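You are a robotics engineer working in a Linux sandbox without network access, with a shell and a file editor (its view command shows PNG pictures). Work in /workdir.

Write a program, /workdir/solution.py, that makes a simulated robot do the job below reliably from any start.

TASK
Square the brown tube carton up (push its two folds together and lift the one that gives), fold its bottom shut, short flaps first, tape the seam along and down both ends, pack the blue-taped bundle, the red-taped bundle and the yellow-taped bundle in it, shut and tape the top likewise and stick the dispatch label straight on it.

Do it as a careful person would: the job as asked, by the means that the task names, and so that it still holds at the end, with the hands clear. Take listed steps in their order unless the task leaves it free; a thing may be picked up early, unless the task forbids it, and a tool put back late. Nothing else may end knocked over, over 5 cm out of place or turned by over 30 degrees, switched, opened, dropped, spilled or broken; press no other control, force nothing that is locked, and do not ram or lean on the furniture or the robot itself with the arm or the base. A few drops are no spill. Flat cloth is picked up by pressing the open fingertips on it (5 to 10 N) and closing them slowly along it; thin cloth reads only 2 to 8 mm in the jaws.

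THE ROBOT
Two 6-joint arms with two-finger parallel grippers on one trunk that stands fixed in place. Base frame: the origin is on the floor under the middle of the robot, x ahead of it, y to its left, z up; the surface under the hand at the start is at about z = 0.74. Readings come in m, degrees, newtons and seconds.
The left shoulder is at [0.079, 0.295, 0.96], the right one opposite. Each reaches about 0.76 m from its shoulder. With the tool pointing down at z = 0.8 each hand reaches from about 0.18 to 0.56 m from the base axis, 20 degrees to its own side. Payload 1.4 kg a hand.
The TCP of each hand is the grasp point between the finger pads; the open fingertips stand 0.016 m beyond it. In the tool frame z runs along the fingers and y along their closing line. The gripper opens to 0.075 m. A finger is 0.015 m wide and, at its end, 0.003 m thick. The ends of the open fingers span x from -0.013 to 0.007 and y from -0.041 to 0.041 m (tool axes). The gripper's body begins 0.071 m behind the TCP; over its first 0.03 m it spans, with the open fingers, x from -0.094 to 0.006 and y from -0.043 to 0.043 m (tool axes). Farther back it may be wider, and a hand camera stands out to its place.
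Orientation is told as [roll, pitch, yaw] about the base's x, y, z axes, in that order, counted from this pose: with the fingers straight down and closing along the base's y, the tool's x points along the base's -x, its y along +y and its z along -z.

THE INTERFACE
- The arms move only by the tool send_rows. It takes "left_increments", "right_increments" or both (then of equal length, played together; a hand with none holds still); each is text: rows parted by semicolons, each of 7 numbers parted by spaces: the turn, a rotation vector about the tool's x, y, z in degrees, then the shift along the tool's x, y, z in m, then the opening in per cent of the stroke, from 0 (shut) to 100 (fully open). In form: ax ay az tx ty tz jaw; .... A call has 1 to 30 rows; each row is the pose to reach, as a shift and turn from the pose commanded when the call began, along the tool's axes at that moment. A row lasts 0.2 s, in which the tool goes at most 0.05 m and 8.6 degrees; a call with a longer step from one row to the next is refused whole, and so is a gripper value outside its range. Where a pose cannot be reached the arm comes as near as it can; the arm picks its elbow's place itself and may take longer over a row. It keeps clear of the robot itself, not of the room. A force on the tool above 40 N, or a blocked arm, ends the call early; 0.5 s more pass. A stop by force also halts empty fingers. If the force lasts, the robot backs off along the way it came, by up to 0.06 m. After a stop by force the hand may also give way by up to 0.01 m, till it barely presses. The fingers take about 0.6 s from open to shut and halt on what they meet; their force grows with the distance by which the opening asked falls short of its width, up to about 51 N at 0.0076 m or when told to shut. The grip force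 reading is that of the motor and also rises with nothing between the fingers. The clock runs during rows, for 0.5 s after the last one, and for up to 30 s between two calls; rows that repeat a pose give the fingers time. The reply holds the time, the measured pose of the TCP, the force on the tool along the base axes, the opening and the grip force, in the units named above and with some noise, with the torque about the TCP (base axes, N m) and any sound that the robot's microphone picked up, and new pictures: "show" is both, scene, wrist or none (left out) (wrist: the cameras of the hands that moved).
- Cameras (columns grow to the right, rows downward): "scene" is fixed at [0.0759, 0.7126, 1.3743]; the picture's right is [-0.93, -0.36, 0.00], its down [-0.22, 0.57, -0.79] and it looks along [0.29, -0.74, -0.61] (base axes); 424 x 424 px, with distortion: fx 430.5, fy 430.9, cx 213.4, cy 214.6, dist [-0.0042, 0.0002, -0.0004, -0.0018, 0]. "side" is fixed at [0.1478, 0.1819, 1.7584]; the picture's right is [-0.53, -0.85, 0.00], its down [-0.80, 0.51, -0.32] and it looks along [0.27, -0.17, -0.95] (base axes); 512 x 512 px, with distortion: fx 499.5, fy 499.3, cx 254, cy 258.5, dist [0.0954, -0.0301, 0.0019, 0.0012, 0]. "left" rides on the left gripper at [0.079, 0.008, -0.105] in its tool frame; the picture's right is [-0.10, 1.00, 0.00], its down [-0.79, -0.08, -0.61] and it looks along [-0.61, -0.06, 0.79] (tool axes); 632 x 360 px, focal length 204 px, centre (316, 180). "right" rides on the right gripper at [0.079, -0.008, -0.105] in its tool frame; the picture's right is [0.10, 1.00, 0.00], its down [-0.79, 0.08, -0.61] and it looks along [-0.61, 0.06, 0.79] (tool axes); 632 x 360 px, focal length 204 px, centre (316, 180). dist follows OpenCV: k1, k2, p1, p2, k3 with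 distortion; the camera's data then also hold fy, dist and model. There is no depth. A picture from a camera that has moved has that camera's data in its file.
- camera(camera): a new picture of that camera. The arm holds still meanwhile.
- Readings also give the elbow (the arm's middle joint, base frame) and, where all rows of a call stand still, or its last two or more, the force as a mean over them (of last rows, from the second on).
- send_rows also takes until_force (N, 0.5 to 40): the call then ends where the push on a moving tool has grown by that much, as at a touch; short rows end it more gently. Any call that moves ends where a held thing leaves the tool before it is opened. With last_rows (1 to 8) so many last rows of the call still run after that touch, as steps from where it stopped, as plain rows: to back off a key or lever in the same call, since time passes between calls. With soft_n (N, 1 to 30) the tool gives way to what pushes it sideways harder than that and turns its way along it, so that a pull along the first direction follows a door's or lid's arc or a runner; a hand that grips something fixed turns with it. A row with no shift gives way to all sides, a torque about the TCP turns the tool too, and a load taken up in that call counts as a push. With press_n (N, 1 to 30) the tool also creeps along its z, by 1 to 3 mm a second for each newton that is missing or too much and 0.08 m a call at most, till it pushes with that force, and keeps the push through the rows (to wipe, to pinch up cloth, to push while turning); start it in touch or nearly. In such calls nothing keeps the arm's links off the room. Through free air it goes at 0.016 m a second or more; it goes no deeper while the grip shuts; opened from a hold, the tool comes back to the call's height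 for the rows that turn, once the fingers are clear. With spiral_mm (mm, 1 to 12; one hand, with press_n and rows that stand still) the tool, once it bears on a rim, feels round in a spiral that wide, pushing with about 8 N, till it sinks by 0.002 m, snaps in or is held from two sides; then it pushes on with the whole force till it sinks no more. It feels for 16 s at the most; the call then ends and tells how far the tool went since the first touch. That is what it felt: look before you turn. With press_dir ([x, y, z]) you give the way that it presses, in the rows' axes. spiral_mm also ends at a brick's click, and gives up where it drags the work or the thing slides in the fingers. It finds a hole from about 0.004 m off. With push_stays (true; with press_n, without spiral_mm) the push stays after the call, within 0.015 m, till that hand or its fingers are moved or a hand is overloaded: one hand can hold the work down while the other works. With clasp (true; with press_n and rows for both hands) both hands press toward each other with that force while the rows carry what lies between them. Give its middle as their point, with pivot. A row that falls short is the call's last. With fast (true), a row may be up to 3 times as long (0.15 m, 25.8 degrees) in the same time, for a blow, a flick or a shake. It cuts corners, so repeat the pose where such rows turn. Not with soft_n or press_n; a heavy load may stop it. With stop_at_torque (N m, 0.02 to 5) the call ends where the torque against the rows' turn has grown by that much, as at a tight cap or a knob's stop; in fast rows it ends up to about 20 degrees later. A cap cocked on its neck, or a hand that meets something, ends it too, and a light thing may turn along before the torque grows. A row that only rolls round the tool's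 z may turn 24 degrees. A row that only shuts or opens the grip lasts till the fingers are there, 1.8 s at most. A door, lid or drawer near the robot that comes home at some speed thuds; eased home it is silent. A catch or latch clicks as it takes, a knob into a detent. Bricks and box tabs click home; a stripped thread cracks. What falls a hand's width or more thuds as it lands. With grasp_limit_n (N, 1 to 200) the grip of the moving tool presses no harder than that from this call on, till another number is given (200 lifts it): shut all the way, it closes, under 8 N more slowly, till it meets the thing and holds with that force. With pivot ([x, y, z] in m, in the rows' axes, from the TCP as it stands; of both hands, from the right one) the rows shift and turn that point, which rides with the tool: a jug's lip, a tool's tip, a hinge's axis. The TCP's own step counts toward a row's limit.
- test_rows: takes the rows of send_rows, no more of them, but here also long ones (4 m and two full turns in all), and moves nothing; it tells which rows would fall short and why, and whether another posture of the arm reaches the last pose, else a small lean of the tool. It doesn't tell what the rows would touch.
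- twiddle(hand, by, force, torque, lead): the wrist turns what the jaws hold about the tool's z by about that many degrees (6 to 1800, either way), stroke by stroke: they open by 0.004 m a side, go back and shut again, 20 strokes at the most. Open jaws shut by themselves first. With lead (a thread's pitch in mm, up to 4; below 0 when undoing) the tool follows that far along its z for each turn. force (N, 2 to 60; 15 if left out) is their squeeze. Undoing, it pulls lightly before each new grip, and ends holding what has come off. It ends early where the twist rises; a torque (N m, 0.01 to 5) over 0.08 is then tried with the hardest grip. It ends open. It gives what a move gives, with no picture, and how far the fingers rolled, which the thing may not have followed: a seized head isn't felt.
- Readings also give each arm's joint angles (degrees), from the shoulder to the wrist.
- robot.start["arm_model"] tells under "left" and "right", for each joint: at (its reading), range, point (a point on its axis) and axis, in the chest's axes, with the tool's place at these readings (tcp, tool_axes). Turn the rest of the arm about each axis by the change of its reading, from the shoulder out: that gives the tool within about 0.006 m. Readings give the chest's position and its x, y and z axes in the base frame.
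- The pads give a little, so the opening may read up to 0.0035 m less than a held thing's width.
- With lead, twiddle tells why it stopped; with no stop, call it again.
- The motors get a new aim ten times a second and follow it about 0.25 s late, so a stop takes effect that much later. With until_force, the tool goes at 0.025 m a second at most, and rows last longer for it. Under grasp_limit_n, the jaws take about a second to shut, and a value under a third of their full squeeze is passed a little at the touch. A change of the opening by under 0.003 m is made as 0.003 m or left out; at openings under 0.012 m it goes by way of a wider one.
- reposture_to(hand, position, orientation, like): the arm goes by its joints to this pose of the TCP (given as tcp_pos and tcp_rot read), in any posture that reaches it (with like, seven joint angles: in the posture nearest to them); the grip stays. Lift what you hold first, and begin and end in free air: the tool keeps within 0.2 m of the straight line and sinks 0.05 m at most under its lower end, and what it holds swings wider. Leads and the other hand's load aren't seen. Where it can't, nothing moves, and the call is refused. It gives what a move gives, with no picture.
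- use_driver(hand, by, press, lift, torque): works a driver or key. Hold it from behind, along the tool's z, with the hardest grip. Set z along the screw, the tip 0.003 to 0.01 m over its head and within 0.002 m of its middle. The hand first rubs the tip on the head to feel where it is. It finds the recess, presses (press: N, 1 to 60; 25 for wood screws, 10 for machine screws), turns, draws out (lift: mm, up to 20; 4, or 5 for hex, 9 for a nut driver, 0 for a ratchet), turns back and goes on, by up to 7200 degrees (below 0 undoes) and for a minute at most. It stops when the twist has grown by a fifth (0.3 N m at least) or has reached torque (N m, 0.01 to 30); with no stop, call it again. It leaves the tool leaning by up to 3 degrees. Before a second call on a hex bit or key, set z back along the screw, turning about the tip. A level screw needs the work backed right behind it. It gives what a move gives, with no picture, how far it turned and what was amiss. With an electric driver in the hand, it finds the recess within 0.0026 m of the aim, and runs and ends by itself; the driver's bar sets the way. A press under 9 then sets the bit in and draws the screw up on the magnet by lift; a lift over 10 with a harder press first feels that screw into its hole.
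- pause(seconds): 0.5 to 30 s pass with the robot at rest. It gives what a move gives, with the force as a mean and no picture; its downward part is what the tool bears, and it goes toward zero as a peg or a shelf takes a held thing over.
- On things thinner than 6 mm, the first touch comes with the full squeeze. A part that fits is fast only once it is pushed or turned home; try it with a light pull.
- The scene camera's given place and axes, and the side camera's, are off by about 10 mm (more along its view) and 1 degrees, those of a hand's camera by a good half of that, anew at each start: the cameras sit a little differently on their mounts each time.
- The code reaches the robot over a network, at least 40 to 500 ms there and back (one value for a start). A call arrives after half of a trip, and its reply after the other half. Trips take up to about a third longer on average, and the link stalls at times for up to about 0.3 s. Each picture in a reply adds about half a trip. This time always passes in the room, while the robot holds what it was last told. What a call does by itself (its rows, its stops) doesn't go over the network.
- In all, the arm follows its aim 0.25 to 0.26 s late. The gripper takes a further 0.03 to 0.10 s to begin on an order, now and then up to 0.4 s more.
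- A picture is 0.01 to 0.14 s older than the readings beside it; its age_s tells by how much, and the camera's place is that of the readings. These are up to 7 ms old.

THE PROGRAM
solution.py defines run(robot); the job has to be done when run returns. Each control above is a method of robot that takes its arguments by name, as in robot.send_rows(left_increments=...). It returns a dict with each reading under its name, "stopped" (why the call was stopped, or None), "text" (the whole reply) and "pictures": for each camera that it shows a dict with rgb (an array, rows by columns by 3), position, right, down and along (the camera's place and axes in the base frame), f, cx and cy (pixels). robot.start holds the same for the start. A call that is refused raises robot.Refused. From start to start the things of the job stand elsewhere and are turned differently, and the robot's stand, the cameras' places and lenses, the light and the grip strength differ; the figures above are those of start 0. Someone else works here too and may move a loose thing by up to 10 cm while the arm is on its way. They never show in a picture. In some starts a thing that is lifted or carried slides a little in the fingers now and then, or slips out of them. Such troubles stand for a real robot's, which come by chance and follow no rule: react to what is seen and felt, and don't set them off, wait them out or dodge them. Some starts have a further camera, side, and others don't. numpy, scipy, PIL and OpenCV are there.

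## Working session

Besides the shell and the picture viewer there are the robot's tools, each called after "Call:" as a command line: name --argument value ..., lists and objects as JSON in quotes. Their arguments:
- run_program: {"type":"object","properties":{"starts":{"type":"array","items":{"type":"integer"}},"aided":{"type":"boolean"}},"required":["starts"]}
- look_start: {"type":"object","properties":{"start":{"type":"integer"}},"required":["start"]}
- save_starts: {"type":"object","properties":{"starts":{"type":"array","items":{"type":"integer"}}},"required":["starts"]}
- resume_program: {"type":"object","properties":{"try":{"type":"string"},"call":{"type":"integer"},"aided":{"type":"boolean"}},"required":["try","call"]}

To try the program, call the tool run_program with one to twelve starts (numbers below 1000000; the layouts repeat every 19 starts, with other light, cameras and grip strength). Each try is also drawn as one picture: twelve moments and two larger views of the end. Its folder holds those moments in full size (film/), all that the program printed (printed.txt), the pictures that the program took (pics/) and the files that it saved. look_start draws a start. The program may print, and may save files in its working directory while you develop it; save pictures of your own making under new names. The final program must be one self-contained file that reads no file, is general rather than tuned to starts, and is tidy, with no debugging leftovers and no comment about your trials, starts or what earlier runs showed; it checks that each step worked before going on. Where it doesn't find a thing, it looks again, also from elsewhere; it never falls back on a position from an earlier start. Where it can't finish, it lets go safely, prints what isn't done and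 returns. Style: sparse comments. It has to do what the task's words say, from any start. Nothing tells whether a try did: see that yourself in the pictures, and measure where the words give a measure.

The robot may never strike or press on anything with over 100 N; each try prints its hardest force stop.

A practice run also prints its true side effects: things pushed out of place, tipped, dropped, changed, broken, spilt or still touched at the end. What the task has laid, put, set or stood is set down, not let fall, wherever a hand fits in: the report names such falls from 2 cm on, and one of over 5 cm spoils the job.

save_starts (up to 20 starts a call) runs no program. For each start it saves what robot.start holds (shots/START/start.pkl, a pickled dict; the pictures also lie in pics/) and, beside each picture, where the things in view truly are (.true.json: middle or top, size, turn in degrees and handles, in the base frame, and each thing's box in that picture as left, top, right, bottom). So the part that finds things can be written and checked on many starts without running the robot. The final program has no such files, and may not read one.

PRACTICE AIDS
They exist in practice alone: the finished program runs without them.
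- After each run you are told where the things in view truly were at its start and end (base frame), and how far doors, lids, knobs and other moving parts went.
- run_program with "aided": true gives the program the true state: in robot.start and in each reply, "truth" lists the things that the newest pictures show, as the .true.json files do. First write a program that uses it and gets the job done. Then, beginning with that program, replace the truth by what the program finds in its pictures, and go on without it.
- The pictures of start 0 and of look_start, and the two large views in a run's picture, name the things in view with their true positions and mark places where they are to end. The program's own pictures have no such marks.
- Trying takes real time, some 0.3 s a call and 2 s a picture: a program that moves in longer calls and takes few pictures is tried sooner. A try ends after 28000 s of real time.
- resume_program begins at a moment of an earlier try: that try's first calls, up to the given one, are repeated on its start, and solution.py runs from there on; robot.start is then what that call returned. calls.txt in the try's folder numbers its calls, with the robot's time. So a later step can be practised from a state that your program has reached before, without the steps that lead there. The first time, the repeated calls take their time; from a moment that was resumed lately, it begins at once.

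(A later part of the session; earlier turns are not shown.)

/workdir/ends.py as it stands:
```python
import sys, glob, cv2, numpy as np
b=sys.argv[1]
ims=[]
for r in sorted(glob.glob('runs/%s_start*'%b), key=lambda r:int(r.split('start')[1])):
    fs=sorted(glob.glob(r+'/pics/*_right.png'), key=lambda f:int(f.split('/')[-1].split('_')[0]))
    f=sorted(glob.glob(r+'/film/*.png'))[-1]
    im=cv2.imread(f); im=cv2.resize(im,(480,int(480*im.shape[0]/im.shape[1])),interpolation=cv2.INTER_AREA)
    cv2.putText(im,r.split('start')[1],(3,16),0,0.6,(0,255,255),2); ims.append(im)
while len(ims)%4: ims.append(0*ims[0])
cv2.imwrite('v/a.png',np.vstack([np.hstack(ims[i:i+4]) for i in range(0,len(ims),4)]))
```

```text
Not done: turn it top up; pack the bundles; shut and tape the top; stick the label on; put the tape gun back. Reason: there is no room for the arms.

start 213: the program ran to its end; ended at 1485 s after 798 calls; force stops 2, the hardest at 40 N; side effects: none; picture: runs/168_start213/film.png
truly, at the start (base frame, m): brown tube carton middle [0.343, -0.011, 0.742], turned -71.0 degrees; blue-taped bundle middle [0.445, 0.187, 0.758], turned -94.0 degrees; brown tube carton inside top [0.301, -0.025, 0.823], turned -71.0 degrees; red-taped bundle middle [0.477, 0.265, 0.758], turned -89.0 degrees; yellow-taped bundle middle [0.498, 0.382, 0.758], turned 109.0 degrees; dispatch label middle [0.705, -0.185, 0.815], turned -101.0 degrees; brown tube carton left bottom flap middle [0.247, -0.001, 0.748], turned to 0.0 degrees (shut 90.0, open 0.0); brown tube carton front bottom flap middle [0.257, -0.04, 0.742], turned to 0.0 degrees (shut 90.0, open 0.0); brown tube carton left wall middle [0.33, 0.027, 0.748], turned to 2.0 degrees (shut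 90.0, open 0.0); brown tube carton back bottom flap middle [0.308, -0.191, 0.751], turned to 0.0 degrees (shut 90.0, open 0.0); brown tube carton back wall middle [0.394, -0.162, 0.751], turned to 178.0 degrees (shut 90.0, open 0.0); brown tube carton left top flap middle [0.413, 0.055, 0.748], turned to 0.0 degrees (shut 90.0, open 0.0); brown tube carton front top flap middle [0.429, 0.019, 0.742], turned to 0.0 degrees (shut 90.0, open 0.0); brown tube carton back top flap middle [0.481, -0.133, 0.751], turned to 0.0 degrees (shut 90.0, open 0.0); blue tape gun middle [0.444, -0.398, 0.769], turned 5.0 degrees
truly, at the end (base frame, m): brown tube carton middle [0.339, -0.007, 0.792], turned 130.0 degrees; dispatch label middle [0.369, 0.022, 0.845], turned 38.0 degrees; blue tape gun middle [0.44, -0.399, 0.769], turned 5.0 degrees; brown tube carton right wall middle [0.324, 0.139, 0.792], turned to 89.8 degrees (shut 90.0, open 0.0); brown tube carton right top flap middle [0.35, 0.108, 0.839], turned to 89.8 degrees (shut 90.0, open 0.0); brown tube carton back top flap middle [0.433, 0.072, 0.843], turned to 90.1 degrees (shut 90.0, open 0.0); brown tube carton back wall middle [0.465, 0.097, 0.792], turned to 90.2 degrees (shut 90.0, open 0.0); brown tube carton front top flap middle [0.37, 0.019, 0.843], turned to 90.1 degrees (shut 90.0, open 0.0)
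truly, parts that move: brown tube carton left bottom flap turns from 90 (shut) to 0 (open) degrees: 0 at the start, 0 to 134.4 on the way, 89.7 at the end; brown tube carton front bottom flap turns from 90 (shut) to 0 (open) degrees: 0 at the start, 0 to 90.3 on the way, 90 at the end; brown tube carton left wall turns from 90 (shut) to 0 (open) degrees: 2 at the start, 2 to 121.6 on the way, 89.8 at the end; brown tube carton back bottom flap turns from 90 (shut) to 0 (open) degrees: 0 at the start, -11.9 to 90.3 on the way, 90 at the end; brown tube carton back wall turns from 90 (shut) to 0 (open) degrees: 178 at the start, 58.4 to 178 on the way, 90.2 at the end; brown tube carton left top flap turns from 90 (shut) to 0 (open) degrees: 0 at the start, -1.5 to 103 on the way, 89.8 at the end; brown tube carton front top flap turns from 90 (shut) to 0 (open) degrees: 0 at the start, -5.3 to 90.3 on the way, 90.1 at the end; brown tube carton back top flap turns from 90 (shut) to 0 (open) degrees: 0 at the start, -3.3 to 90.3 on the way, 90.1 at the end

start 214: the program ran to its end; ended at 1319 s after 791 calls; force stops 0; side effects: none; picture: runs/168_start214/film.png
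truly, at the start (base frame, m): brown tube carton middle [0.46, -0.09, 0.742], turned -90.0 degrees; blue-taped bundle middle [0.435, 0.068, 0.758], turned 86.0 degrees; brown tube carton inside top [0.415, -0.09, 0.823], turned -90.0 degrees; red-taped bundle middle [0.426, 0.141, 0.758], turned -94.0 degrees; yellow-taped bundle middle [0.574, 0.281, 0.758], turned -51.0 degrees; dispatch label middle [0.685, -0.3, 0.815], turned -90.0 degrees; brown tube carton front bottom flap middle [0.369, -0.09, 0.742], turned to 0.0 degrees (shut 90.0, open 0.0); brown tube carton left bottom flap middle [0.373, -0.05, 0.748], turned to 0.0 degrees (shut 90.0, open 0.0); brown tube carton back bottom flap middle [0.369, -0.25, 0.751], turned to 0.0 degrees (shut 90.0, open 0.0); brown tube carton right bottom flap middle [0.372, -0.29, 0.745], turned to -0.0 degrees (shut 90.0, open 0.0); brown tube carton left wall middle [0.46, -0.05, 0.748], turned to 2.0 degrees (shut 90.0, open 0.0); brown tube carton back wall middle [0.46, -0.25, 0.751], turned to 178.0 degrees (shut 90.0, open 0.0); brown tube carton right wall middle [0.46, -0.29, 0.745], turned to 2.0 degrees (shut 90.0, open 0.0); brown tube carton front top flap middle [0.551, -0.09, 0.742], turned to 0.0 degrees (shut 90.0, open 0.0); brown tube carton left top flap middle [0.547, -0.05, 0.748], turned to 0.0 degrees (shut 90.0, open 0.0); brown tube carton back top flap middle [0.551, -0.25, 0.751], turned to 0.0 degrees (shut 90.0, open 0.0)
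truly, at the end (base frame, m): brown tube carton middle [0.422, -0.131, 0.792], turned 150.0 degrees; dispatch label middle [0.439, -0.093, 0.845], turned -120.0 degrees; ball bearing middle [0.145, 0.48, 0.744], turned 180.0 degrees; ball bearing middle [0.145, 0.55, 0.744], turned 180.0 degrees; blue tape gun middle [0.492, -0.496, 0.769], turned 6.0 degrees; nylon parts holder middle [0.072, 0.542, 0.756], turned 180.0 degrees; slotted rotor middle [0.072, 0.614, 0.785], turned 0.0 degrees; brown tube carton front top flap middle [0.442, -0.096, 0.843], turned to 90.2 degrees (shut 90.0, open 0.0); brown tube carton left top flap middle [0.533, -0.1, 0.839], turned to 89.9 degrees (shut 90.0, open 0.0); brown tube carton right top flap middle [0.391, -0.02, 0.839], turned to 89.9 degrees (shut 90.0, open 0.0)
truly, parts that move: brown tube carton front bottom flap turns from 90 (shut) to 0 (open) degrees: 0 at the start, -0.7 to 90.3 on the way, 90 at the end; brown tube carton left bottom flap turns from 90 (shut) to 0 (open) degrees: 0 at the start, 0 to 131.8 on the way, 89.7 at the end; brown tube carton back bottom flap turns from 90 (shut) to 0 (open) degrees: 0 at the start, -7.8 to 90.3 on the way, 90 at the end; brown tube carton right bottom flap turns from 90 (shut) to 0 (open) degrees: -0 at the start, -0 to 115.9 on the way, 89.7 at the end; brown tube carton left wall turns from 90 (shut) to 0 (open) degrees: 2 at the start, 2 to 118.9 on the way, 89.8 at the end; brown tube carton back wall turns from 90 (shut) to 0 (open) degrees: 178 at the start, 61.1 to 178 on the way, 90.2 at the end; brown tube carton right wall turns from 90 (shut) to 0 (open) degrees: 2 at the start, 2 to 118.9 on the way, 89.8 at the end; brown tube carton front top flap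 turns from 90 (shut) to 0 (open) degrees: 0 at the start, -3.5 to 90.3 on the way, 90.2 at the end

start 215: the program ran to its end; ended at 1262 s after 704 calls; force stops 0; side effects: none; picture: runs/168_start215/film.png
truly, at the start (base frame, m): brown tube carton middle [0.383, -0.091, 0.742], turned -94.0 degrees; blue-taped bundle middle [0.542, -0.088, 0.758], turned 177.0 degrees; brown tube carton inside top [0.339, -0.088, 0.823], turned -94.0 degrees; red-taped bundle middle [0.422, 0.1, 0.758], turned -81.0 degrees; yellow-taped bundle middle [0.454, 0.2, 0.758], turned 86.0 degrees; dispatch label middle [0.641, -0.356, 0.815], turned -113.0 degrees; brown tube carton back wall middle [0.372, -0.251, 0.751], turned to 178.0 degrees (shut 90.0, open 0.0); brown tube carton back bottom flap middle [0.281, -0.244, 0.751], turned to 0.0 degrees (shut 90.0, open 0.0); brown tube carton back top flap middle [0.463, -0.257, 0.751], turned to 0.0 degrees (shut 90.0, open 0.0); brown tube carton front bottom flap middle [0.292, -0.085, 0.742], turned to 0.0 degrees (shut 90.0, open 0.0); brown tube carton left bottom flap middle [0.299, -0.045, 0.748], turned to 0.0 degrees (shut 90.0, open 0.0); brown tube carton left wall middle [0.386, -0.051, 0.748], turned to 2.0 degrees (shut 90.0, open 0.0); brown tube carton front top flap middle [0.474, -0.097, 0.742], turned to 0.0 degrees (shut 90.0, open 0.0); brown tube carton left top flap middle [0.473, -0.057, 0.748], turned to 0.0 degrees (shut 90.0, open 0.0); leaflet middle [0.708, -0.039, 0.873], turned -87.0 degrees; label feeder middle [0.665, -0.366, 0.777], turned -113.0 degrees
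truly, at the end (base frame, m): brown tube carton middle [0.382, -0.173, 0.792], turned 136.0 degrees; dispatch label middle [0.411, -0.14, 0.845], turned -132.0 degrees; blue tape gun middle [0.391, -0.551, 0.769], turned 5.0 degrees; brown tube carton front top flap middle [0.41, -0.143, 0.843], turned to 90.1 degrees (shut 90.0, open 0.0); brown tube carton left top flap middle [0.497, -0.17, 0.839], turned to 89.8 degrees (shut 90.0, open 0.0); brown tube carton left wall middle [0.526, -0.199, 0.792], turned to 90.0 degrees (shut 90.0, open 0.0); brown tube carton right top flap middle [0.38, -0.057, 0.839], turned to 89.8 degrees (shut 90.0, open 0.0); brown tube carton back top flap middle [0.467, -0.084, 0.843], turned to 90.1 degrees (shut 90.0, open 0.0); brown tube carton right wall middle [0.351, -0.029, 0.792], turned to 90.0 degrees (shut 90.0, open 0.0); label feeder middle [0.665, -0.366, 0.777], turned -113.0 degrees
truly, parts that move: brown tube carton back wall turns from 90 (shut) to 0 (open) degrees: 178 at the start, 61.4 to 178 on the way, 90 at the end; brown tube carton back bottom flap turns from 90 (shut) to 0 (open) degrees: 0 at the start, -11.2 to 90.3 on the way, 90 at the end; brown tube carton back top flap turns from 90 (shut) to 0 (open) degrees: 0 at the start, -2.9 to 90.3 on the way, 90.1 at the end; brown tube carton front bottom flap turns from 90 (shut) to 0 (open) degrees: 0 at the start, -1.3 to 90.3 on the way, 90 at the end; brown tube carton left bottom flap turns from 90 (shut) to 0 (open) degrees: 0 at the start, 0 to 129.8 on the way, 89.7 at the end; brown tube carton left wall turns from 90 (shut) to 0 (open) degrees: 2 at the start, 2 to 118.6 on the way, 90 at the end; brown tube carton front top flap turns from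 90 (shut) to 0 (open) degrees: 0 at the start, -15 to 90.3 on the way, 90.1 at the end; brown tube carton left top flap turns from 90 (shut) to 0 (open) degrees: 0 at the start, -1.9 to 104.2 on the way, 89.8 at the end

start 216: the program ran to its end; ended at 1344 s after 825 calls; force stops 0; side effects: none; picture: runs/168_start216/film.png
truly, at the start (base frame, m): brown tube carton middle [0.505, -0.138, 0.742], turned -95.0 degrees; blue-taped bundle middle [0.547, 0.083, 0.758], turned -86.0 degrees; brown tube carton inside top [0.461, -0.134, 0.823], turned -95.0 degrees; red-taped bundle middle [0.535, 0.157, 0.758], turned -92.0 degrees; yellow-taped bundle middle [0.539, 0.31, 0.758], turned 20.0 degrees; dispatch label middle [0.714, -0.306, 0.815], turned -117.0 degrees; brown tube carton left bottom flap middle [0.422, -0.09, 0.748], turned to 0.0 degrees (shut 90.0, open 0.0); brown tube carton front bottom flap middle [0.414, -0.13, 0.742], turned to 0.0 degrees (shut 90.0, open 0.0); ball bearing middle [0.145, 0.48, 0.744], turned 180.0 degrees; brown tube carton back bottom flap middle [0.4, -0.289, 0.751], turned to 0.0 degrees (shut 90.0, open 0.0); brown tube carton left wall middle [0.509, -0.098, 0.748], turned to 2.0 degrees (shut 90.0, open 0.0); brown tube carton right bottom flap middle [0.4, -0.329, 0.745], turned to -0.0 degrees (shut 90.0, open 0.0); brown tube carton back wall middle [0.49, -0.297, 0.751], turned to 178.0 degrees (shut 90.0, open 0.0); brown tube carton left top flap middle [0.596, -0.106, 0.748], turned to 0.0 degrees (shut 90.0, open 0.0); brown tube carton front top flap middle [0.596, -0.147, 0.742], turned to 0.0 degrees (shut 90.0, open 0.0); brown tube carton back top flap middle [0.581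, -0.306, 0.751], turned to 0.0 degrees (shut 90.0, open 0.0)
truly, at the end (base frame, m): brown tube carton middle [0.428, -0.082, 0.792], turned 155.0 degrees; dispatch label middle [0.449, -0.04, 0.845], turned -115.0 degrees; blue tape gun middle [0.494, -0.496, 0.769], turned 6.0 degrees; brown tube carton front top flap middle [0.445, -0.045, 0.843], turned to 90.1 degrees (shut 90.0, open 0.0); brown tube carton right wall middle [0.352, 0.045, 0.792], turned to 89.8 degrees (shut 90.0, open 0.0); brown tube carton right top flap middle [0.389, 0.027, 0.839], turned to 89.9 degrees (shut 90.0, open 0.0)
truly, parts that move: brown tube carton left bottom flap turns from 90 (shut) to 0 (open) degrees: 0 at the start, -0.5 to 132.9 on the way, 89.7 at the end; brown tube carton front bottom flap turns from 90 (shut) to 0 (open) degrees: 0 at the start, -0.7 to 90.3 on the way, 90 at the end; brown tube carton back bottom flap turns from 90 (shut) to 0 (open) degrees: 0 at the start, -7.3 to 90.3 on the way, 90 at the end; brown tube carton left wall turns from 90 (shut) to 0 (open) degrees: 2 at the start, 2 to 118.1 on the way, 89.8 at the end; brown tube carton right bottom flap turns from 90 (shut) to 0 (open) degrees: -0 at the start, -0 to 94.4 on the way, 89.7 at the end; brown tube carton back wall turns from 90 (shut) to 0 (open) degrees: 178 at the start, 61.9 to 178 on the way, 90.2 at the end; brown tube carton left top flap turns from 90 (shut) to 0 (open) degrees: 0 at the start, -4.3 to 105 on the way, 89.8 at the end; brown tube carton front top flap turns from 90 (shut) to 0 (open) degrees: 0 at the start, -14.9 to 90.3 on the way, 90.1 at the end

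start 217: the program ran to its end; ended at 1461 s after 846 calls; force stops 0; side effects: none; picture: runs/168_start217/film.png
truly, at the start (base frame, m): brown tube carton middle [0.302, 0.017, 0.742], turned -69.0 degrees; blue-taped bundle middle [0.514, 0.013, 0.758], turned 179.0 degrees; brown tube carton inside top [0.26, 0.001, 0.823], turned -69.0 degrees; red-taped bundle middle [0.318, 0.242, 0.758], turned -58.0 degrees; yellow-taped bundle middle [0.358, 0.366, 0.758], turned -95.0 degrees; dispatch label middle [0.572, -0.189, 0.815], turned -111.0 degrees; brown tube carton back bottom flap middle [0.275, -0.165, 0.751], turned to 0.0 degrees (shut 90.0, open 0.0); brown tube carton front bottom flap middle [0.217, -0.016, 0.742], turned to 0.0 degrees (shut 90.0, open 0.0); brown tube carton back wall middle [0.36, -0.131, 0.751], turned to 178.0 degrees (shut 90.0, open 0.0); brown tube carton left bottom flap middle [0.206, 0.023, 0.748], turned to 0.0 degrees (shut 90.0, open 0.0); brown tube carton left wall middle [0.287, 0.055, 0.748], turned to 2.0 degrees (shut 90.0, open 0.0); brown tube carton left top flap middle [0.369, 0.087, 0.748], turned to 0.0 degrees (shut 90.0, open 0.0); brown tube carton back top flap middle [0.445, -0.098, 0.751], turned to 0.0 degrees (shut 90.0, open 0.0); brown tube carton front top flap middle [0.387, 0.051, 0.742], turned to 0.0 degrees (shut 90.0, open 0.0); blue tape gun middle [0.343, -0.398, 0.769], turned 5.0 degrees; label feeder middle [0.596, -0.199, 0.777], turned -111.0 degrees
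truly, at the end (base frame, m): brown tube carton middle [0.371, -0.076, 0.792], turned 146.0 degrees; dispatch label middle [0.393, -0.033, 0.845], turned -126.0 degrees; blue tape gun middle [0.342, -0.398, 0.769], turned 5.0 degrees; brown tube carton right wall middle [0.317, 0.061, 0.792], turned to 89.8 degrees (shut 90.0, open 0.0); brown tube carton right top flap middle [0.35, 0.038, 0.839], turned to 89.8 degrees (shut 90.0, open 0.0); brown tube carton front top flap middle [0.394, -0.042, 0.843], turned to 90.1 degrees (shut 90.0, open 0.0); brown tube carton back top flap middle [0.44, 0.026, 0.843], turned to 90.1 degrees (shut 90.0, open 0.0); ball bearing middle [-0.005, 0.58, 0.744], turned 180.0 degrees; brown tube carton back wall middle [0.463, 0.06, 0.792], turned to 90.2 degrees (shut 90.0, open 0.0); brown tube carton left top flap middle [0.484, -0.054, 0.839], turned to 89.8 degrees (shut 90.0, open 0.0); label feeder middle [0.596, -0.199, 0.777], turned -111.0 degrees
truly, parts that move: brown tube carton back bottom flap turns from 90 (shut) to 0 (open) degrees: 0 at the start, -13.8 to 90.3 on the way, 90 at the end; brown tube carton front bottom flap turns from 90 (shut) to 0 (open) degrees: 0 at the start, -1.2 to 90.3 on the way, 90 at the end; brown tube carton back wall turns from 90 (shut) to 0 (open) degrees: 178 at the start, 60.9 to 178 on the way, 90.2 at the end; brown tube carton left bottom flap turns from 90 (shut) to 0 (open) degrees: 0 at the start, -1.8 to 131.8 on the way, 89.7 at the end; brown tube carton left wall turns from 90 (shut) to 0 (open) degrees: 2 at the start, 2 to 119.1 on the way, 89.8 at the end; brown tube carton left top flap turns from 90 (shut) to 0 (open) degrees: 0 at the start, -0.9 to 102.6 on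 the way, 89.8 at the end; brown tube carton back top flap turns from 90 (shut) to 0 (open) degrees: 0 at the start, -1.9 to 90.3 on the way, 90.1 at the end; brown tube carton front top flap turns from 90 (shut) to 0 (open) degrees: 0 at the start, -4.7 to 90.3 on the way, 90.1 at the end

start 218: the program ran to its end; ended at 1381 s after 778 calls; force stops 0; side effects: none; picture: runs/168_start218/film.png
truly, at the start (base frame, m): brown tube carton middle [0.253, -0.202, 0.742], turned -90.0 degrees; blue-taped bundle middle [0.388, -0.02, 0.758], turned -97.0 degrees; brown tube carton inside top [0.208, -0.202, 0.823], turned -90.0 degrees; red-taped bundle middle [0.38, 0.065, 0.758], turned -90.0 degrees; yellow-taped bundle middle [0.444, 0.207, 0.758], turned 140.0 degrees; dispatch label middle [0.524, -0.435, 0.815], turned -92.0 degrees; brown tube carton front top flap middle [0.344, -0.203, 0.742], turned to 0.0 degrees (shut 90.0, open 0.0); brown tube carton left top flap middle [0.34, -0.162, 0.748], turned to 0.0 degrees (shut 90.0, open 0.0); brown tube carton left wall middle [0.253, -0.162, 0.748], turned to 2.0 degrees (shut 90.0, open 0.0); brown tube carton back top flap middle [0.343, -0.362, 0.751], turned to 0.0 degrees (shut 90.0, open 0.0); brown tube carton back wall middle [0.252, -0.362, 0.751], turned to 178.0 degrees (shut 90.0, open 0.0); brown tube carton front bottom flap middle [0.161, -0.202, 0.742], turned to 0.0 degrees (shut 90.0, open 0.0); brown tube carton left bottom flap middle [0.165, -0.162, 0.748], turned to 0.0 degrees (shut 90.0, open 0.0); brown tube carton back bottom flap middle [0.161, -0.362, 0.751], turned to 0.0 degrees (shut 90.0, open 0.0); label feeder middle [0.55, -0.436, 0.777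], turned -92.0 degrees; ball bearing middle [-0.005, 0.45, 0.744], turned 180.0 degrees
truly, at the end (base frame, m): brown tube carton middle [0.317, -0.212, 0.792], turned 122.0 degrees; dispatch label middle [0.348, -0.177, 0.845], turned 31.0 degrees; brown tube carton front top flap middle [0.352, -0.191, 0.843], turned to 90.2 degrees (shut 90.0, open 0.0); brown tube carton left top flap middle [0.43, -0.238, 0.839], turned to 89.9 degrees (shut 90.0, open 0.0); brown tube carton left wall middle [0.451, -0.273, 0.792], turned to 89.9 degrees (shut 90.0, open 0.0); blue tape gun middle [0.344, -0.604, 0.769], turned 3.0 degrees; brown tube carton back top flap middle [0.422, -0.147, 0.843], turned to 90.1 degrees (shut 90.0, open 0.0); brown tube carton right top flap middle [0.344, -0.1, 0.839], turned to 89.9 degrees (shut 90.0, open 0.0); label feeder middle [0.55, -0.436, 0.777], turned -92.0 degrees; ball bearing middle [-0.005, 0.45, 0.744], turned 180.0 degrees; brown tube carton back wall middle [0.457, -0.126, 0.792], turned to 90.1 degrees (shut 90.0, open 0.0); brown tube carton right wall middle [0.323, -0.065, 0.792], turned to 89.9 degrees (shut 90.0, open 0.0); slotted rotor middle [-0.078, 0.514, 0.785], turned 0.0 degrees; nylon parts holder middle [-0.078, 0.442, 0.756], turned 180.0 degrees
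truly, parts that move: brown tube carton front top flap turns from 90 (shut) to 0 (open) degrees: 0 at the start, -16.2 to 90.3 on the way, 90.2 at the end; brown tube carton left top flap turns from 90 (shut) to 0 (open) degrees: 0 at the start, -1.2 to 101.6 on the way, 89.9 at the end; brown tube carton left wall turns from 90 (shut) to 0 (open) degrees: 2 at the start, 2 to 120.3 on the way, 89.9 at the end; brown tube carton back top flap turns from 90 (shut) to 0 (open) degrees: 0 at the start, -13.8 to 90.3 on the way, 90.1 at the end; brown tube carton back wall turns from 90 (shut) to 0 (open) degrees: 178 at the start, 59.7 to 178 on the way, 90.1 at the end; brown tube carton front bottom flap turns from 90 (shut) to 0 (open) degrees: 0 at the start, -1.7 to 90.3 on the way, 90 at the end; brown tube carton left bottom flap turns from 90 (shut) to 0 (open) degrees: 0 at the start, 0 to 106.8 on the way, 89.7 at the end; brown tube carton back bottom flap turns from 90 (shut) to 0 (open) degrees: 0 at the start, -11.5 to 90.3 on the way, 90 at the end

start 219: the program ran to its end; ended at 1356 s after 769 calls; force stops 0; side effects: none; picture: runs/168_start219/film.png
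truly, at the start (base frame, m): brown tube carton middle [0.321, -0.119, 0.742], turned -99.0 degrees; blue-taped bundle middle [0.36, 0.103, 0.758], turned -88.0 degrees; brown tube carton inside top [0.277, -0.112, 0.823], turned -99.0 degrees; red-taped bundle middle [0.38, 0.165, 0.758], turned -90.0 degrees; yellow-taped bundle middle [0.323, 0.317, 0.758], turned -22.0 degrees; dispatch label middle [0.517, -0.321, 0.815], turned -99.0 degrees; brown tube carton left wall middle [0.328, -0.08, 0.748], turned to 2.0 degrees (shut 90.0, open 0.0); brown tube carton left bottom flap middle [0.241, -0.066, 0.748], turned to 0.0 degrees (shut 90.0, open 0.0); brown tube carton front bottom flap middle [0.231, -0.105, 0.742], turned to 0.0 degrees (shut 90.0, open 0.0); brown tube carton left top flap middle [0.414, -0.094, 0.748], turned to 0.0 degrees (shut 90.0, open 0.0); brown tube carton front top flap middle [0.412, -0.134, 0.742], turned to 0.0 degrees (shut 90.0, open 0.0); brown tube carton back wall middle [0.296, -0.277, 0.751], turned to 178.0 degrees (shut 90.0, open 0.0); brown tube carton back bottom flap middle [0.206, -0.263, 0.751], turned to 0.0 degrees (shut 90.0, open 0.0); brown tube carton back top flap middle [0.386, -0.292, 0.751], turned to 0.0 degrees (shut 90.0, open 0.0); leaflet middle [0.61, -0.017, 0.873], turned -92.0 degrees; label feeder middle [0.542, -0.325, 0.777], turned -99.0 degrees
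truly, at the end (base frame, m): brown tube carton middle [0.286, 0.063, 0.792], turned 101.0 degrees; dispatch label middle [0.324, 0.069, 0.845], turned 12.0 degrees; blue tape gun middle [0.344, -0.498, 0.769], turned 6.0 degrees; brown tube carton right wall middle [0.342, 0.199, 0.792], turned to 89.9 degrees (shut 90.0, open 0.0); brown tube carton right top flap middle [0.35, 0.159, 0.839], turned to 89.9 degrees (shut 90.0, open 0.0); label feeder middle [0.542, -0.325, 0.777], turned -99.0 degrees; brown tube carton front top flap middle [0.326, 0.071, 0.843], turned to 90.2 degrees (shut 90.0, open 0.0); brown tube carton back top flap middle [0.406, 0.087, 0.843], turned to 90.1 degrees (shut 90.0, open 0.0); ball bearing middle [-0.005, 0.48, 0.744], turned 180.0 degrees; brown tube carton back wall middle [0.446, 0.095, 0.792], turned to 90.1 degrees (shut 90.0, open 0.0); brown tube carton front bottom flap middle [0.326, 0.071, 0.742], turned to 90.0 degrees (shut 90.0, open 0.0); brown tube carton back bottom flap middle [0.406, 0.087, 0.742], turned to 90.0 degrees (shut 90.0, open 0.0); brown tube carton left wall middle [0.39, -0.04, 0.792], turned to 89.9 degrees (shut 90.0, open 0.0); fibre vane middle [-0.078, 0.462, 0.755], turned 0.0 degrees; brown tube carton left top flap middle [0.382, 0.0, 0.839], turned to 89.9 degrees (shut 90.0, open 0.0); fibre vane middle [-0.078, 0.496, 0.755], turned 0.0 degrees
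truly, parts that move: brown tube carton left wall turns from 90 (shut) to 0 (open) degrees: 2 at the start, 2 to 120.8 on the way, 89.9 at the end; brown tube carton left bottom flap turns from 90 (shut) to 0 (open) degrees: 0 at the start, -1.6 to 132.7 on the way, 89.7 at the end; brown tube carton front bottom flap turns from 90 (shut) to 0 (open) degrees: 0 at the start, -0.7 to 90.3 on the way, 90 at the end; brown tube carton left top flap turns from 90 (shut) to 0 (open) degrees: 0 at the start, -1.7 to 105.1 on the way, 89.9 at the end; brown tube carton front top flap turns from 90 (shut) to 0 (open) degrees: 0 at the start, -4.9 to 90.3 on the way, 90.2 at the end; brown tube carton back wall turns from 90 (shut) to 0 (open) degrees: 178 at the start, 59.2 to 178 on the way, 90.1 at the end; brown tube carton back bottom flap turns from 90 (shut) to 0 (open) degrees: 0 at the start, -13.3 to 90.3 on the way, 90 at the end; brown tube carton back top flap turns from 90 (shut) to 0 (open) degrees: 0 at the start, -0.6 to 90.3 on the way, 90.1 at the end

start 220: the program ran to its end; ended at 1448 s after 839 calls; force stops 0; side effects: none; picture: runs/168_start220/film.png
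truly, at the start (base frame, m): brown tube carton middle [0.424, 0.156, 0.742], turned -45.0 degrees; blue-taped bundle middle [0.343, 0.336, 0.758], turned -46.0 degrees; brown tube carton inside top [0.393, 0.124, 0.823], turned -45.0 degrees; red-taped bundle middle [0.293, 0.385, 0.758], turned -45.0 degrees; yellow-taped bundle middle [0.22, 0.469, 0.758], turned 139.0 degrees; dispatch label middle [0.732, 0.166, 0.815], turned -45.0 degrees; brown tube carton left bottom flap middle [0.334, 0.122, 0.748], turned to 0.0 degrees (shut 90.0, open 0.0); brown tube carton front bottom flap middle [0.36, 0.091, 0.742], turned to 0.0 degrees (shut 90.0, open 0.0); brown tube carton left wall middle [0.396, 0.184, 0.748], turned to 2.0 degrees (shut 90.0, open 0.0); brown tube carton back bottom flap middle [0.473, -0.022, 0.751], turned to 0.0 degrees (shut 90.0, open 0.0); brown tube carton left top flap middle [0.458, 0.246, 0.748], turned to 0.0 degrees (shut 90.0, open 0.0); brown tube carton back wall middle [0.537, 0.043, 0.751], turned to 178.0 degrees (shut 90.0, open 0.0); brown tube carton front top flap middle [0.489, 0.22, 0.742], turned to 0.0 degrees (shut 90.0, open 0.0); leaflet middle [0.611, 0.483, 0.873], turned -45.0 degrees; brown tube carton back top flap middle [0.602, 0.107, 0.751], turned to 0.0 degrees (shut 90.0, open 0.0)
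truly, at the end (base frame, m): brown tube carton middle [0.35, 0.004, 0.792], turned 137.0 degrees; dispatch label middle [0.389, 0.029, 0.845], turned -134.0 degrees; brown tube carton right top flap middle [0.347, 0.119, 0.839], turned to 89.9 degrees (shut 90.0, open 0.0); brown tube carton right wall middle [0.317, 0.147, 0.792], turned to 89.9 degrees (shut 90.0, open 0.0); brown tube carton back top flap middle [0.434, 0.094, 0.843], turned to 90.2 degrees (shut 90.0, open 0.0); leaflet middle [0.611, 0.483, 0.873], turned -45.0 degrees; brown tube carton back wall middle [0.462, 0.123, 0.792], turned to 90.1 degrees (shut 90.0, open 0.0); brown tube carton front top flap middle [0.378, 0.034, 0.843], turned to 90.2 degrees (shut 90.0, open 0.0)
truly, parts that move: brown tube carton left bottom flap turns from 90 (shut) to 0 (open) degrees: 0 at the start, -1.2 to 130.2 on the way, 89.7 at the end; brown tube carton front bottom flap turns from 90 (shut) to 0 (open) degrees: 0 at the start, -0.6 to 90.3 on the way, 90 at the end; brown tube carton left wall turns from 90 (shut) to 0 (open) degrees: 2 at the start, 2 to 119.5 on the way, 89.9 at the end; brown tube carton back bottom flap turns from 90 (shut) to 0 (open) degrees: 0 at the start, -7.4 to 90.3 on the way, 90 at the end; brown tube carton left top flap turns from 90 (shut) to 0 (open) degrees: 0 at the start, -4.1 to 108.2 on the way, 89.9 at the end; brown tube carton back wall turns from 90 (shut) to 0 (open) degrees: 178 at the start, 60.5 to 178 on the way, 90.1 at the end; brown tube carton front top flap turns from 90 (shut) to 0 (open) degrees: 0 at the start, -15.9 to 90.3 on the way, 90.2 at the end; brown tube carton back top flap turns from 90 (shut) to 0 (open) degrees: 0 at the start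, -15.2 to 90.3 on the way, 90.2 at the end

start 221: the program ran to its end; ended at 1395 s after 697 calls; force stops 0; side effects: none; picture: runs/168_start221/film.png
truly, at the start (base frame, m): brown tube carton middle [0.259, -0.168, 0.742], turned -91.0 degrees; blue-taped bundle middle [0.517, -0.104, 0.758], turned -2.0 degrees; brown tube carton inside top [0.215, -0.167, 0.823], turned -91.0 degrees; red-taped bundle middle [0.27, 0.018, 0.758], turned 76.0 degrees; yellow-taped bundle middle [0.457, 0.207, 0.758], turned -115.0 degrees; dispatch label middle [0.5, -0.422, 0.815], turned -91.0 degrees; brown tube carton back top flap middle [0.348, -0.329, 0.751], turned to 0.0 degrees (shut 90.0, open 0.0); brown tube carton back wall middle [0.257, -0.328, 0.751], turned to 178.0 degrees (shut 90.0, open 0.0); brown tube carton front top flap middle [0.351, -0.169, 0.742], turned to 0.0 degrees (shut 90.0, open 0.0); brown tube carton left top flap middle [0.347, -0.129, 0.748], turned to 0.0 degrees (shut 90.0, open 0.0); label feeder middle [0.526, -0.422, 0.777], turned -91.0 degrees; brown tube carton back bottom flap middle [0.166, -0.327, 0.751], turned to 0.0 degrees (shut 90.0, open 0.0); brown tube carton left wall middle [0.26, -0.128, 0.748], turned to 2.0 degrees (shut 90.0, open 0.0); brown tube carton front bottom flap middle [0.168, -0.167, 0.742], turned to 0.0 degrees (shut 90.0, open 0.0); brown tube carton left bottom flap middle [0.172, -0.127, 0.748], turned to 0.0 degrees (shut 90.0, open 0.0); blue tape gun middle [0.343, -0.598, 0.769], turned 5.0 degrees
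truly, at the end (base frame, m): brown tube carton middle [0.349, -0.186, 0.792], turned 129.0 degrees; dispatch label middle [0.377, -0.161, 0.845], turned -142.0 degrees; brown tube carton front top flap middle [0.381, -0.161, 0.843], turned to 90.1 degrees (shut 90.0, open 0.0); blue tape gun middle [0.345, -0.601, 0.769], turned 4.0 degrees; brown tube carton left top flap middle [0.464, -0.199, 0.839], turned to 89.8 degrees (shut 90.0, open 0.0); label feeder middle [0.526, -0.422, 0.777], turned -91.0 degrees; brown tube carton left wall middle [0.489, -0.23, 0.792], turned to 89.9 degrees (shut 90.0, open 0.0); brown tube carton back top flap middle [0.445, -0.109, 0.843], turned to 90.1 degrees (shut 90.0, open 0.0); brown tube carton right top flap middle [0.362, -0.072, 0.839], turned to 89.9 degrees (shut 90.0, open 0.0); brown tube carton right wall middle [0.337, -0.04, 0.792], turned to 89.9 degrees (shut 90.0, open 0.0); brown tube carton back wall middle [0.477, -0.084, 0.792], turned to 90.1 degrees (shut 90.0, open 0.0)
truly, parts that move: brown tube carton back top flap turns from 90 (shut) to 0 (open) degrees: 0 at the start, -1.2 to 90.3 on the way, 90.1 at the end; brown tube carton back wall turns from 90 (shut) to 0 (open) degrees: 178 at the start, 59.4 to 178 on the way, 90.1 at the end; brown tube carton front top flap turns from 90 (shut) to 0 (open) degrees: 0 at the start, -5.9 to 90.3 on the way, 90.1 at the end; brown tube carton left top flap turns from 90 (shut) to 0 (open) degrees: 0 at the start, -1.7 to 103.8 on the way, 89.8 at the end; brown tube carton back bottom flap turns from 90 (shut) to 0 (open) degrees: 0 at the start, -13 to 90.3 on the way, 90 at the end; brown tube carton left wall turns from 90 (shut) to 0 (open)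 degrees: 2 at the start, 2 to 120.6 on the way, 89.9 at the end; brown tube carton front bottom flap turns from 90 (shut) to 0 (open) degrees: 0 at the start, -0.7 to 90.3 on the way, 90 at the end; brown tube carton left bottom flap turns from 90 (shut) to 0 (open) degrees: 0 at the start, 0 to 136.3 on the way, 89.7 at the end
```

```bash
cd /workdir; cmp solution.py old/solution_final3.py && echo same3; for d in runs/168_start*; do echo "$d: $(wc -c < $d/printed.txt)"; done; ./py ends.py 168; cp v/a.png v/e168.png; tail -50 runs/168_start212/calls.txt | tr '\n' ';' | cut -c1-1500
```

```text
same3
runs/168_start210: 0
runs/168_start211: 0
runs/168_start212: 149
runs/168_start213: 0
runs/168_start214: 0
runs/168_start215: 0
runs/168_start216: 0
runs/168_start217: 0
runs/168_start218: 0
runs/168_start219: 0
runs/168_start220: 0
runs/168_start221: 0
461 798.9 s camera;462 799.9 s send_rows;463 800.0 s camera;464 800.2 s camera;465 800.3 s camera;466 810.2 s reposture_to;467 811.0 s reposture_to;468 811.9 s send_rows;469 812.0 s camera;470 813.0 s send_rows;471 813.1 s camera;472 813.2 s camera;473 813.3 s camera;474 822.4 s reposture_to;475 823.1 s reposture_to;476 823.9 s send_rows;477 824.0 s camera;478 824.9 s send_rows;479 825.0 s camera;480 825.1 s camera;481 825.2 s camera;482 836.7 s reposture_to;483 837.5 s reposture_to;484 838.5 s send_rows;485 838.5 s camera;486 839.4 s send_rows;487 839.6 s camera;488 839.7 s camera;489 839.8 s camera;490 848.3 s reposture_to;491 849.1 s reposture_to;492 851.2 s send_rows;493 854.6 s send_rows;494 854.7 s camera;495 854.8 s camera;496 854.9 s camera;497 856.1 s send_rows;498 856.9 s send_rows;499 857.7 s send_rows;500 858.8 s send_rows;501 862.7 s send_rows;502 863.7 s send_rows;503 864.7 s send_rows;504 865.5 s send_rows;505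 866.6 s send_rows;506 868.0 s send_rows;507 868.0 s camera;508 868.2 s camera;509 868.3 s camera;510 871.5 s send_rows;
```

View /workdir/runs/168_start212/film.png

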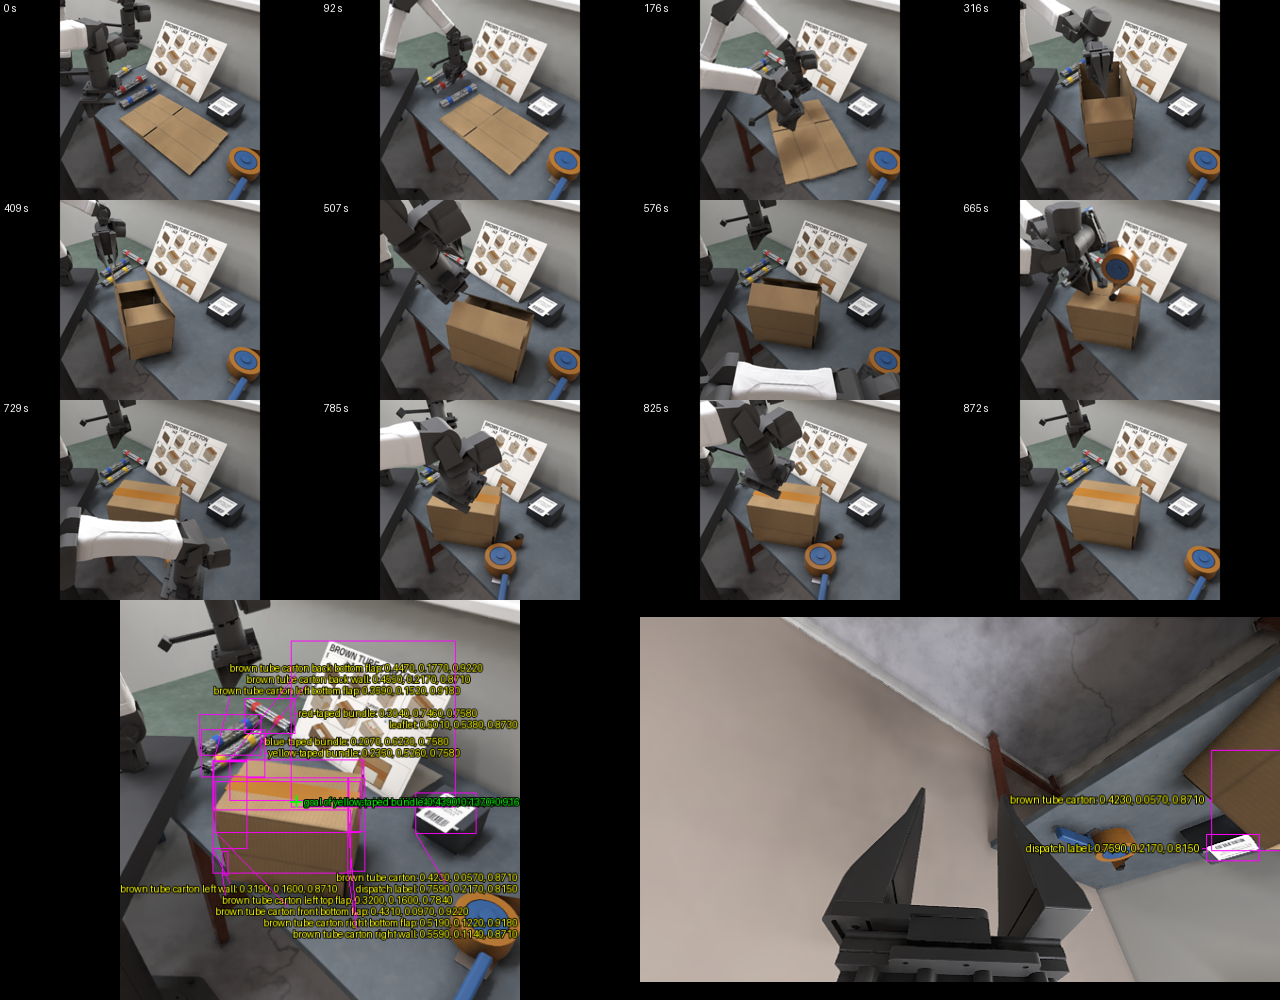

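```bash
cd /workdir; grep -n "class Taping" src/80_closing.py; sed -n '/^class Taping/,$p' src/80_closing.py | grep -n "def " ; sed -n '/def gun_taking\|def taking_gun/,/def taping/p' src/80_closing.py | head -5; awk '/^# -+ taping/,0' src/80_closing.py | head -90
```

```text
226:class Taping(Folding):
2:    def gun_room(self, carton, at):
8:    def turning(self, at, goal, c):
16:    def wielding(self, at, later, c):
22:    def turn_gun(self, goal):
32:    def gun_spot(self, uses, yaw):
36:    def bring_gun(self, goal):
46:    def take_gun(self):
63:    def taping(self, carton, c):
68:        def gun(x, z, tilt, y=0.0):
71:        def astride(z):
75:        def aside(z, out=0.0):
78:        def orders_apart(holding, way, slant):
95:    def cramped_taping(self, carton, c):
101:    def pressed(self, m, way):
106:    def roller(self, m):
109:    def draw(self, m, way, speed=0.035):
130:    def follow(self, m, axis, touched):
136:    def straddle(self, step, *given, **paths):
144:    def tape(self):
149:    def start_strip(self, m):
160:    def end_strip(self, m, hold):
175:    def lay_tape(self):
216:    def taped(self):
219:    def shut(self):
241:    def folding_spot(self, lying, hand, *more):
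242:        def uses(at):
248:    def raise_up(self, *more):
254:    def stand_up(self):
257:    def close(self):
# ---------------------------------------------------------------- taping

NOSE = ROLLER + GUN_MIDDLE * UP
GUN_UPRIGHT = np.array([[-1.0, 0, 0], [0, 0, 1], [0, 1, 0]])

# Where the roller's axis is when it touches an end wall or the top, and how far down the ends it goes.
END, TOP, LOWEST = LENGTH / 2 + CARD + 0.012, CARD / 2 + 0.012, -0.058

# The roller's way: place along the seam, height, the gun's tilt, and the push along and down. It rounds the edges lightly.
ONTO_THE_END = [(-END - 0.015, LOWEST, 75, 0, 0), (-END, LOWEST, 75, 1, 0), (-END, LOWEST, 75, 5.2, 0), (-END, -0.033, 75, 5.2, 0)]
OFF_THE_END = [(-END, -0.033, 75, 1, 0), (-END - 0.015, -0.033, 75, 0, 0)]
UP_THE_END = [(-END, -0.015, 75, 5.2, 0)]
ABOVE_THE_TOP = [(-END, -0.014, 75, 1, 0), (-END, 0.009, 75, 0, 0), (-0.128, TOP + 0.004, 75, 0, 0), (-0.114, TOP + 0.004, 74, 0, 0)]
ONTO_THE_TOP = [(-0.11, TOP, 73, 0, 1), (-0.105, TOP, 73, 0, 7.5), (-0.065, TOP, 72, 0, 7.5), (-0.025, TOP, 70, 0, 7.5)]
ALONG_THE_TOP = [(0.02, TOP, 60, 0, 7.5), (0.06, TOP, 48, 0, 7.5), (0.095, TOP, 38, 0, 7.5)]
OVER_THE_EDGE = [(0.109, TOP, 35, 0, 7), (0.109, TOP, 35, 0, 1), (0.133, TOP + 0.002, 32, 0, 0), (END + 0.008, 0.004, 30, 0, 0), (END + 0.008, -0.015, 30, 0, 0)]
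ROUND_THE_EDGE = [(END, -0.016, 30, -2, 0), (END, -0.017, 30, -5.7, 0), (END, -0.028, 30, -5.7, 0)]
DOWN_THE_END = [(END, LOWEST, 30, -5.7, 0)]
CUTTING = [(END, LOWEST, tilt, -5, 0) for tilt in (44, 52, 58, 64)]
LAST_END = ROUND_THE_EDGE + DOWN_THE_END + CUTTING

# The joints' friction sets the roller this far aside where it turns toward the top or the last end.
DRIFT = 0.0045

# The tape runs this far beside the reckoned line. After a strip that did not take, lines fanning out to either side are tried.
OFF_SEAM, FANNING = -0.005, (0, -0.0035, 0.0035)

# The left fingers gather the long flaps: their height, their push and their opening. They brace a share of their push against the roller's.
GATHERING = [(0.062, 0, 100), (0.045, 6, 100), (0.035, 9, 75), (0.025, 11, 58), (0.015, 11, 45), (0.008, 11, 35)]
BRACE = 0.13
GUN_SPOTS = dict(x=(0.22, 0.75), y=(-0.65, 0.0), yaw=(-60, 150))
GUN_LEANS = (-18, -9, 0, 10)


def gun_grip(backward, lean, along=-0.061):
    return Pose(vec(along, -0.017, GUN_MIDDLE - 0.006), aim(180 * backward, lean))


class Taping(Folding):
    def gun_room(self, carton, at):
        boxes = GUN.boxes(at)
        clear = [8 + 1000 * carton.bulk(FLAP).distance(box.points((3, 2, 1))).min(-1) for box in boxes]
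        return least(*clear, *[self.room(box, [GUN.name]) for box in boxes], self.support(Box(at, (-0.03, -0.04, 0), (0.09, 0.05, 0))))

    @plan(along=(-0.14, -0.075, -0.07, 8), lean=(-10, 10, 50))
    def turning(self, at, goal, c):
        grip, on_way = gun_grip(False, c.lean, c.along), at.blend(goal, column(0, 0, 0.33, 0.66, 1, 1))
        arm = self.stance("right", on_way.moved(z=column(0.05, 0, 0, 0, 0, 0.05)) @ grip, GUN.jaw)
        ease = least(self.ease(arm, avoid=self.boxes["carton"], without=[GUN.name]) + 5, self.gun_room(self.carton, at.blend(goal, column(0.33, 0.66, 1))),
                     2 * self.stance("right", at @ grip, GUN.jaw).gap(Box(at, (-0.02, -0.043, 0), (0.09, 0.064, 0.056))) - 6)
        return SimpleNamespace(ease=ease, grip=grip, ready={"right": ((at @ grip).moved(z=0.05), GUN.jaw)})

    @plan(lean=(GUN_LEANS[0], 0, GUN_LEANS[-1]))
    def wielding(self, at, later, c):
        grip = gun_grip(True, c.lean)
        arm = self.stance("right", at.moved(z=column(0.08, 0)) @ grip, GUN.jaw)
        ease = least(self.ease(arm, avoid=self.boxes["carton"], without=[GUN.name]), np.interp(c.lean, GUN_LEANS, later))
        return SimpleNamespace(ease=ease, grip=grip, ready={"right": ((at @ grip).moved(z=0.06), GUN.jaw)})

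    def turn_gun(self, goal):
        """Draws the gun along the table by its handle."""
        grip = self.grasp(GUN, self.turning, goal).grip
        at = self.at[GUN.name]
        self.hold("right", grip, GUN.balls, GUN.weight / 3)
        self.move(0.05, 20, right=at.blend(goal, np.linspace(0, 1, 5)) @ grip)
        self.hold("right")
        self.exact(0.003, right=goal @ grip)
        self.lay(GUN, goal)

    def gun_spot(self, uses, yaw):
        wished = (*self.at[GUN.name].p[:2], yaw)
        return self.best_spot(uses, **{name: (low, wish, high) for (name, (low, high)), wish in zip(GUN_SPOTS.items(), wished)})

    def bring_gun(self, goal):
        """Where one draw will not do, it takes two."""
        at = self.at[GUN.name]
        direct = self.best(self.turning, at, goal).ease
        if direct < 0:
            halfway, ease = self.gun_spot(lambda via: [(self.turning, at, via), (self.turning, via, goal)], at.yaw)
            if ease > direct + 3:
                self.turn_gun(halfway)
        self.turn_gun(goal)

    def take_gun(self):
        """Taping needs the hand the other way round on the handle than the gun's place allows, so it is turned first."""
        at, later = self.at[GUN.name], [self.best(self.taping, self.carton, lean=lean).ease for lean in GUN_LEANS]
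        ease = self.best(self.wielding, at, later).ease
        if ease < min(6, max(later) - 4):
            goal, better = self.gun_spot(lambda goal: [(self.turning, at, goal), (self.wielding, goal, later)], 65)
            if better < 0:
```

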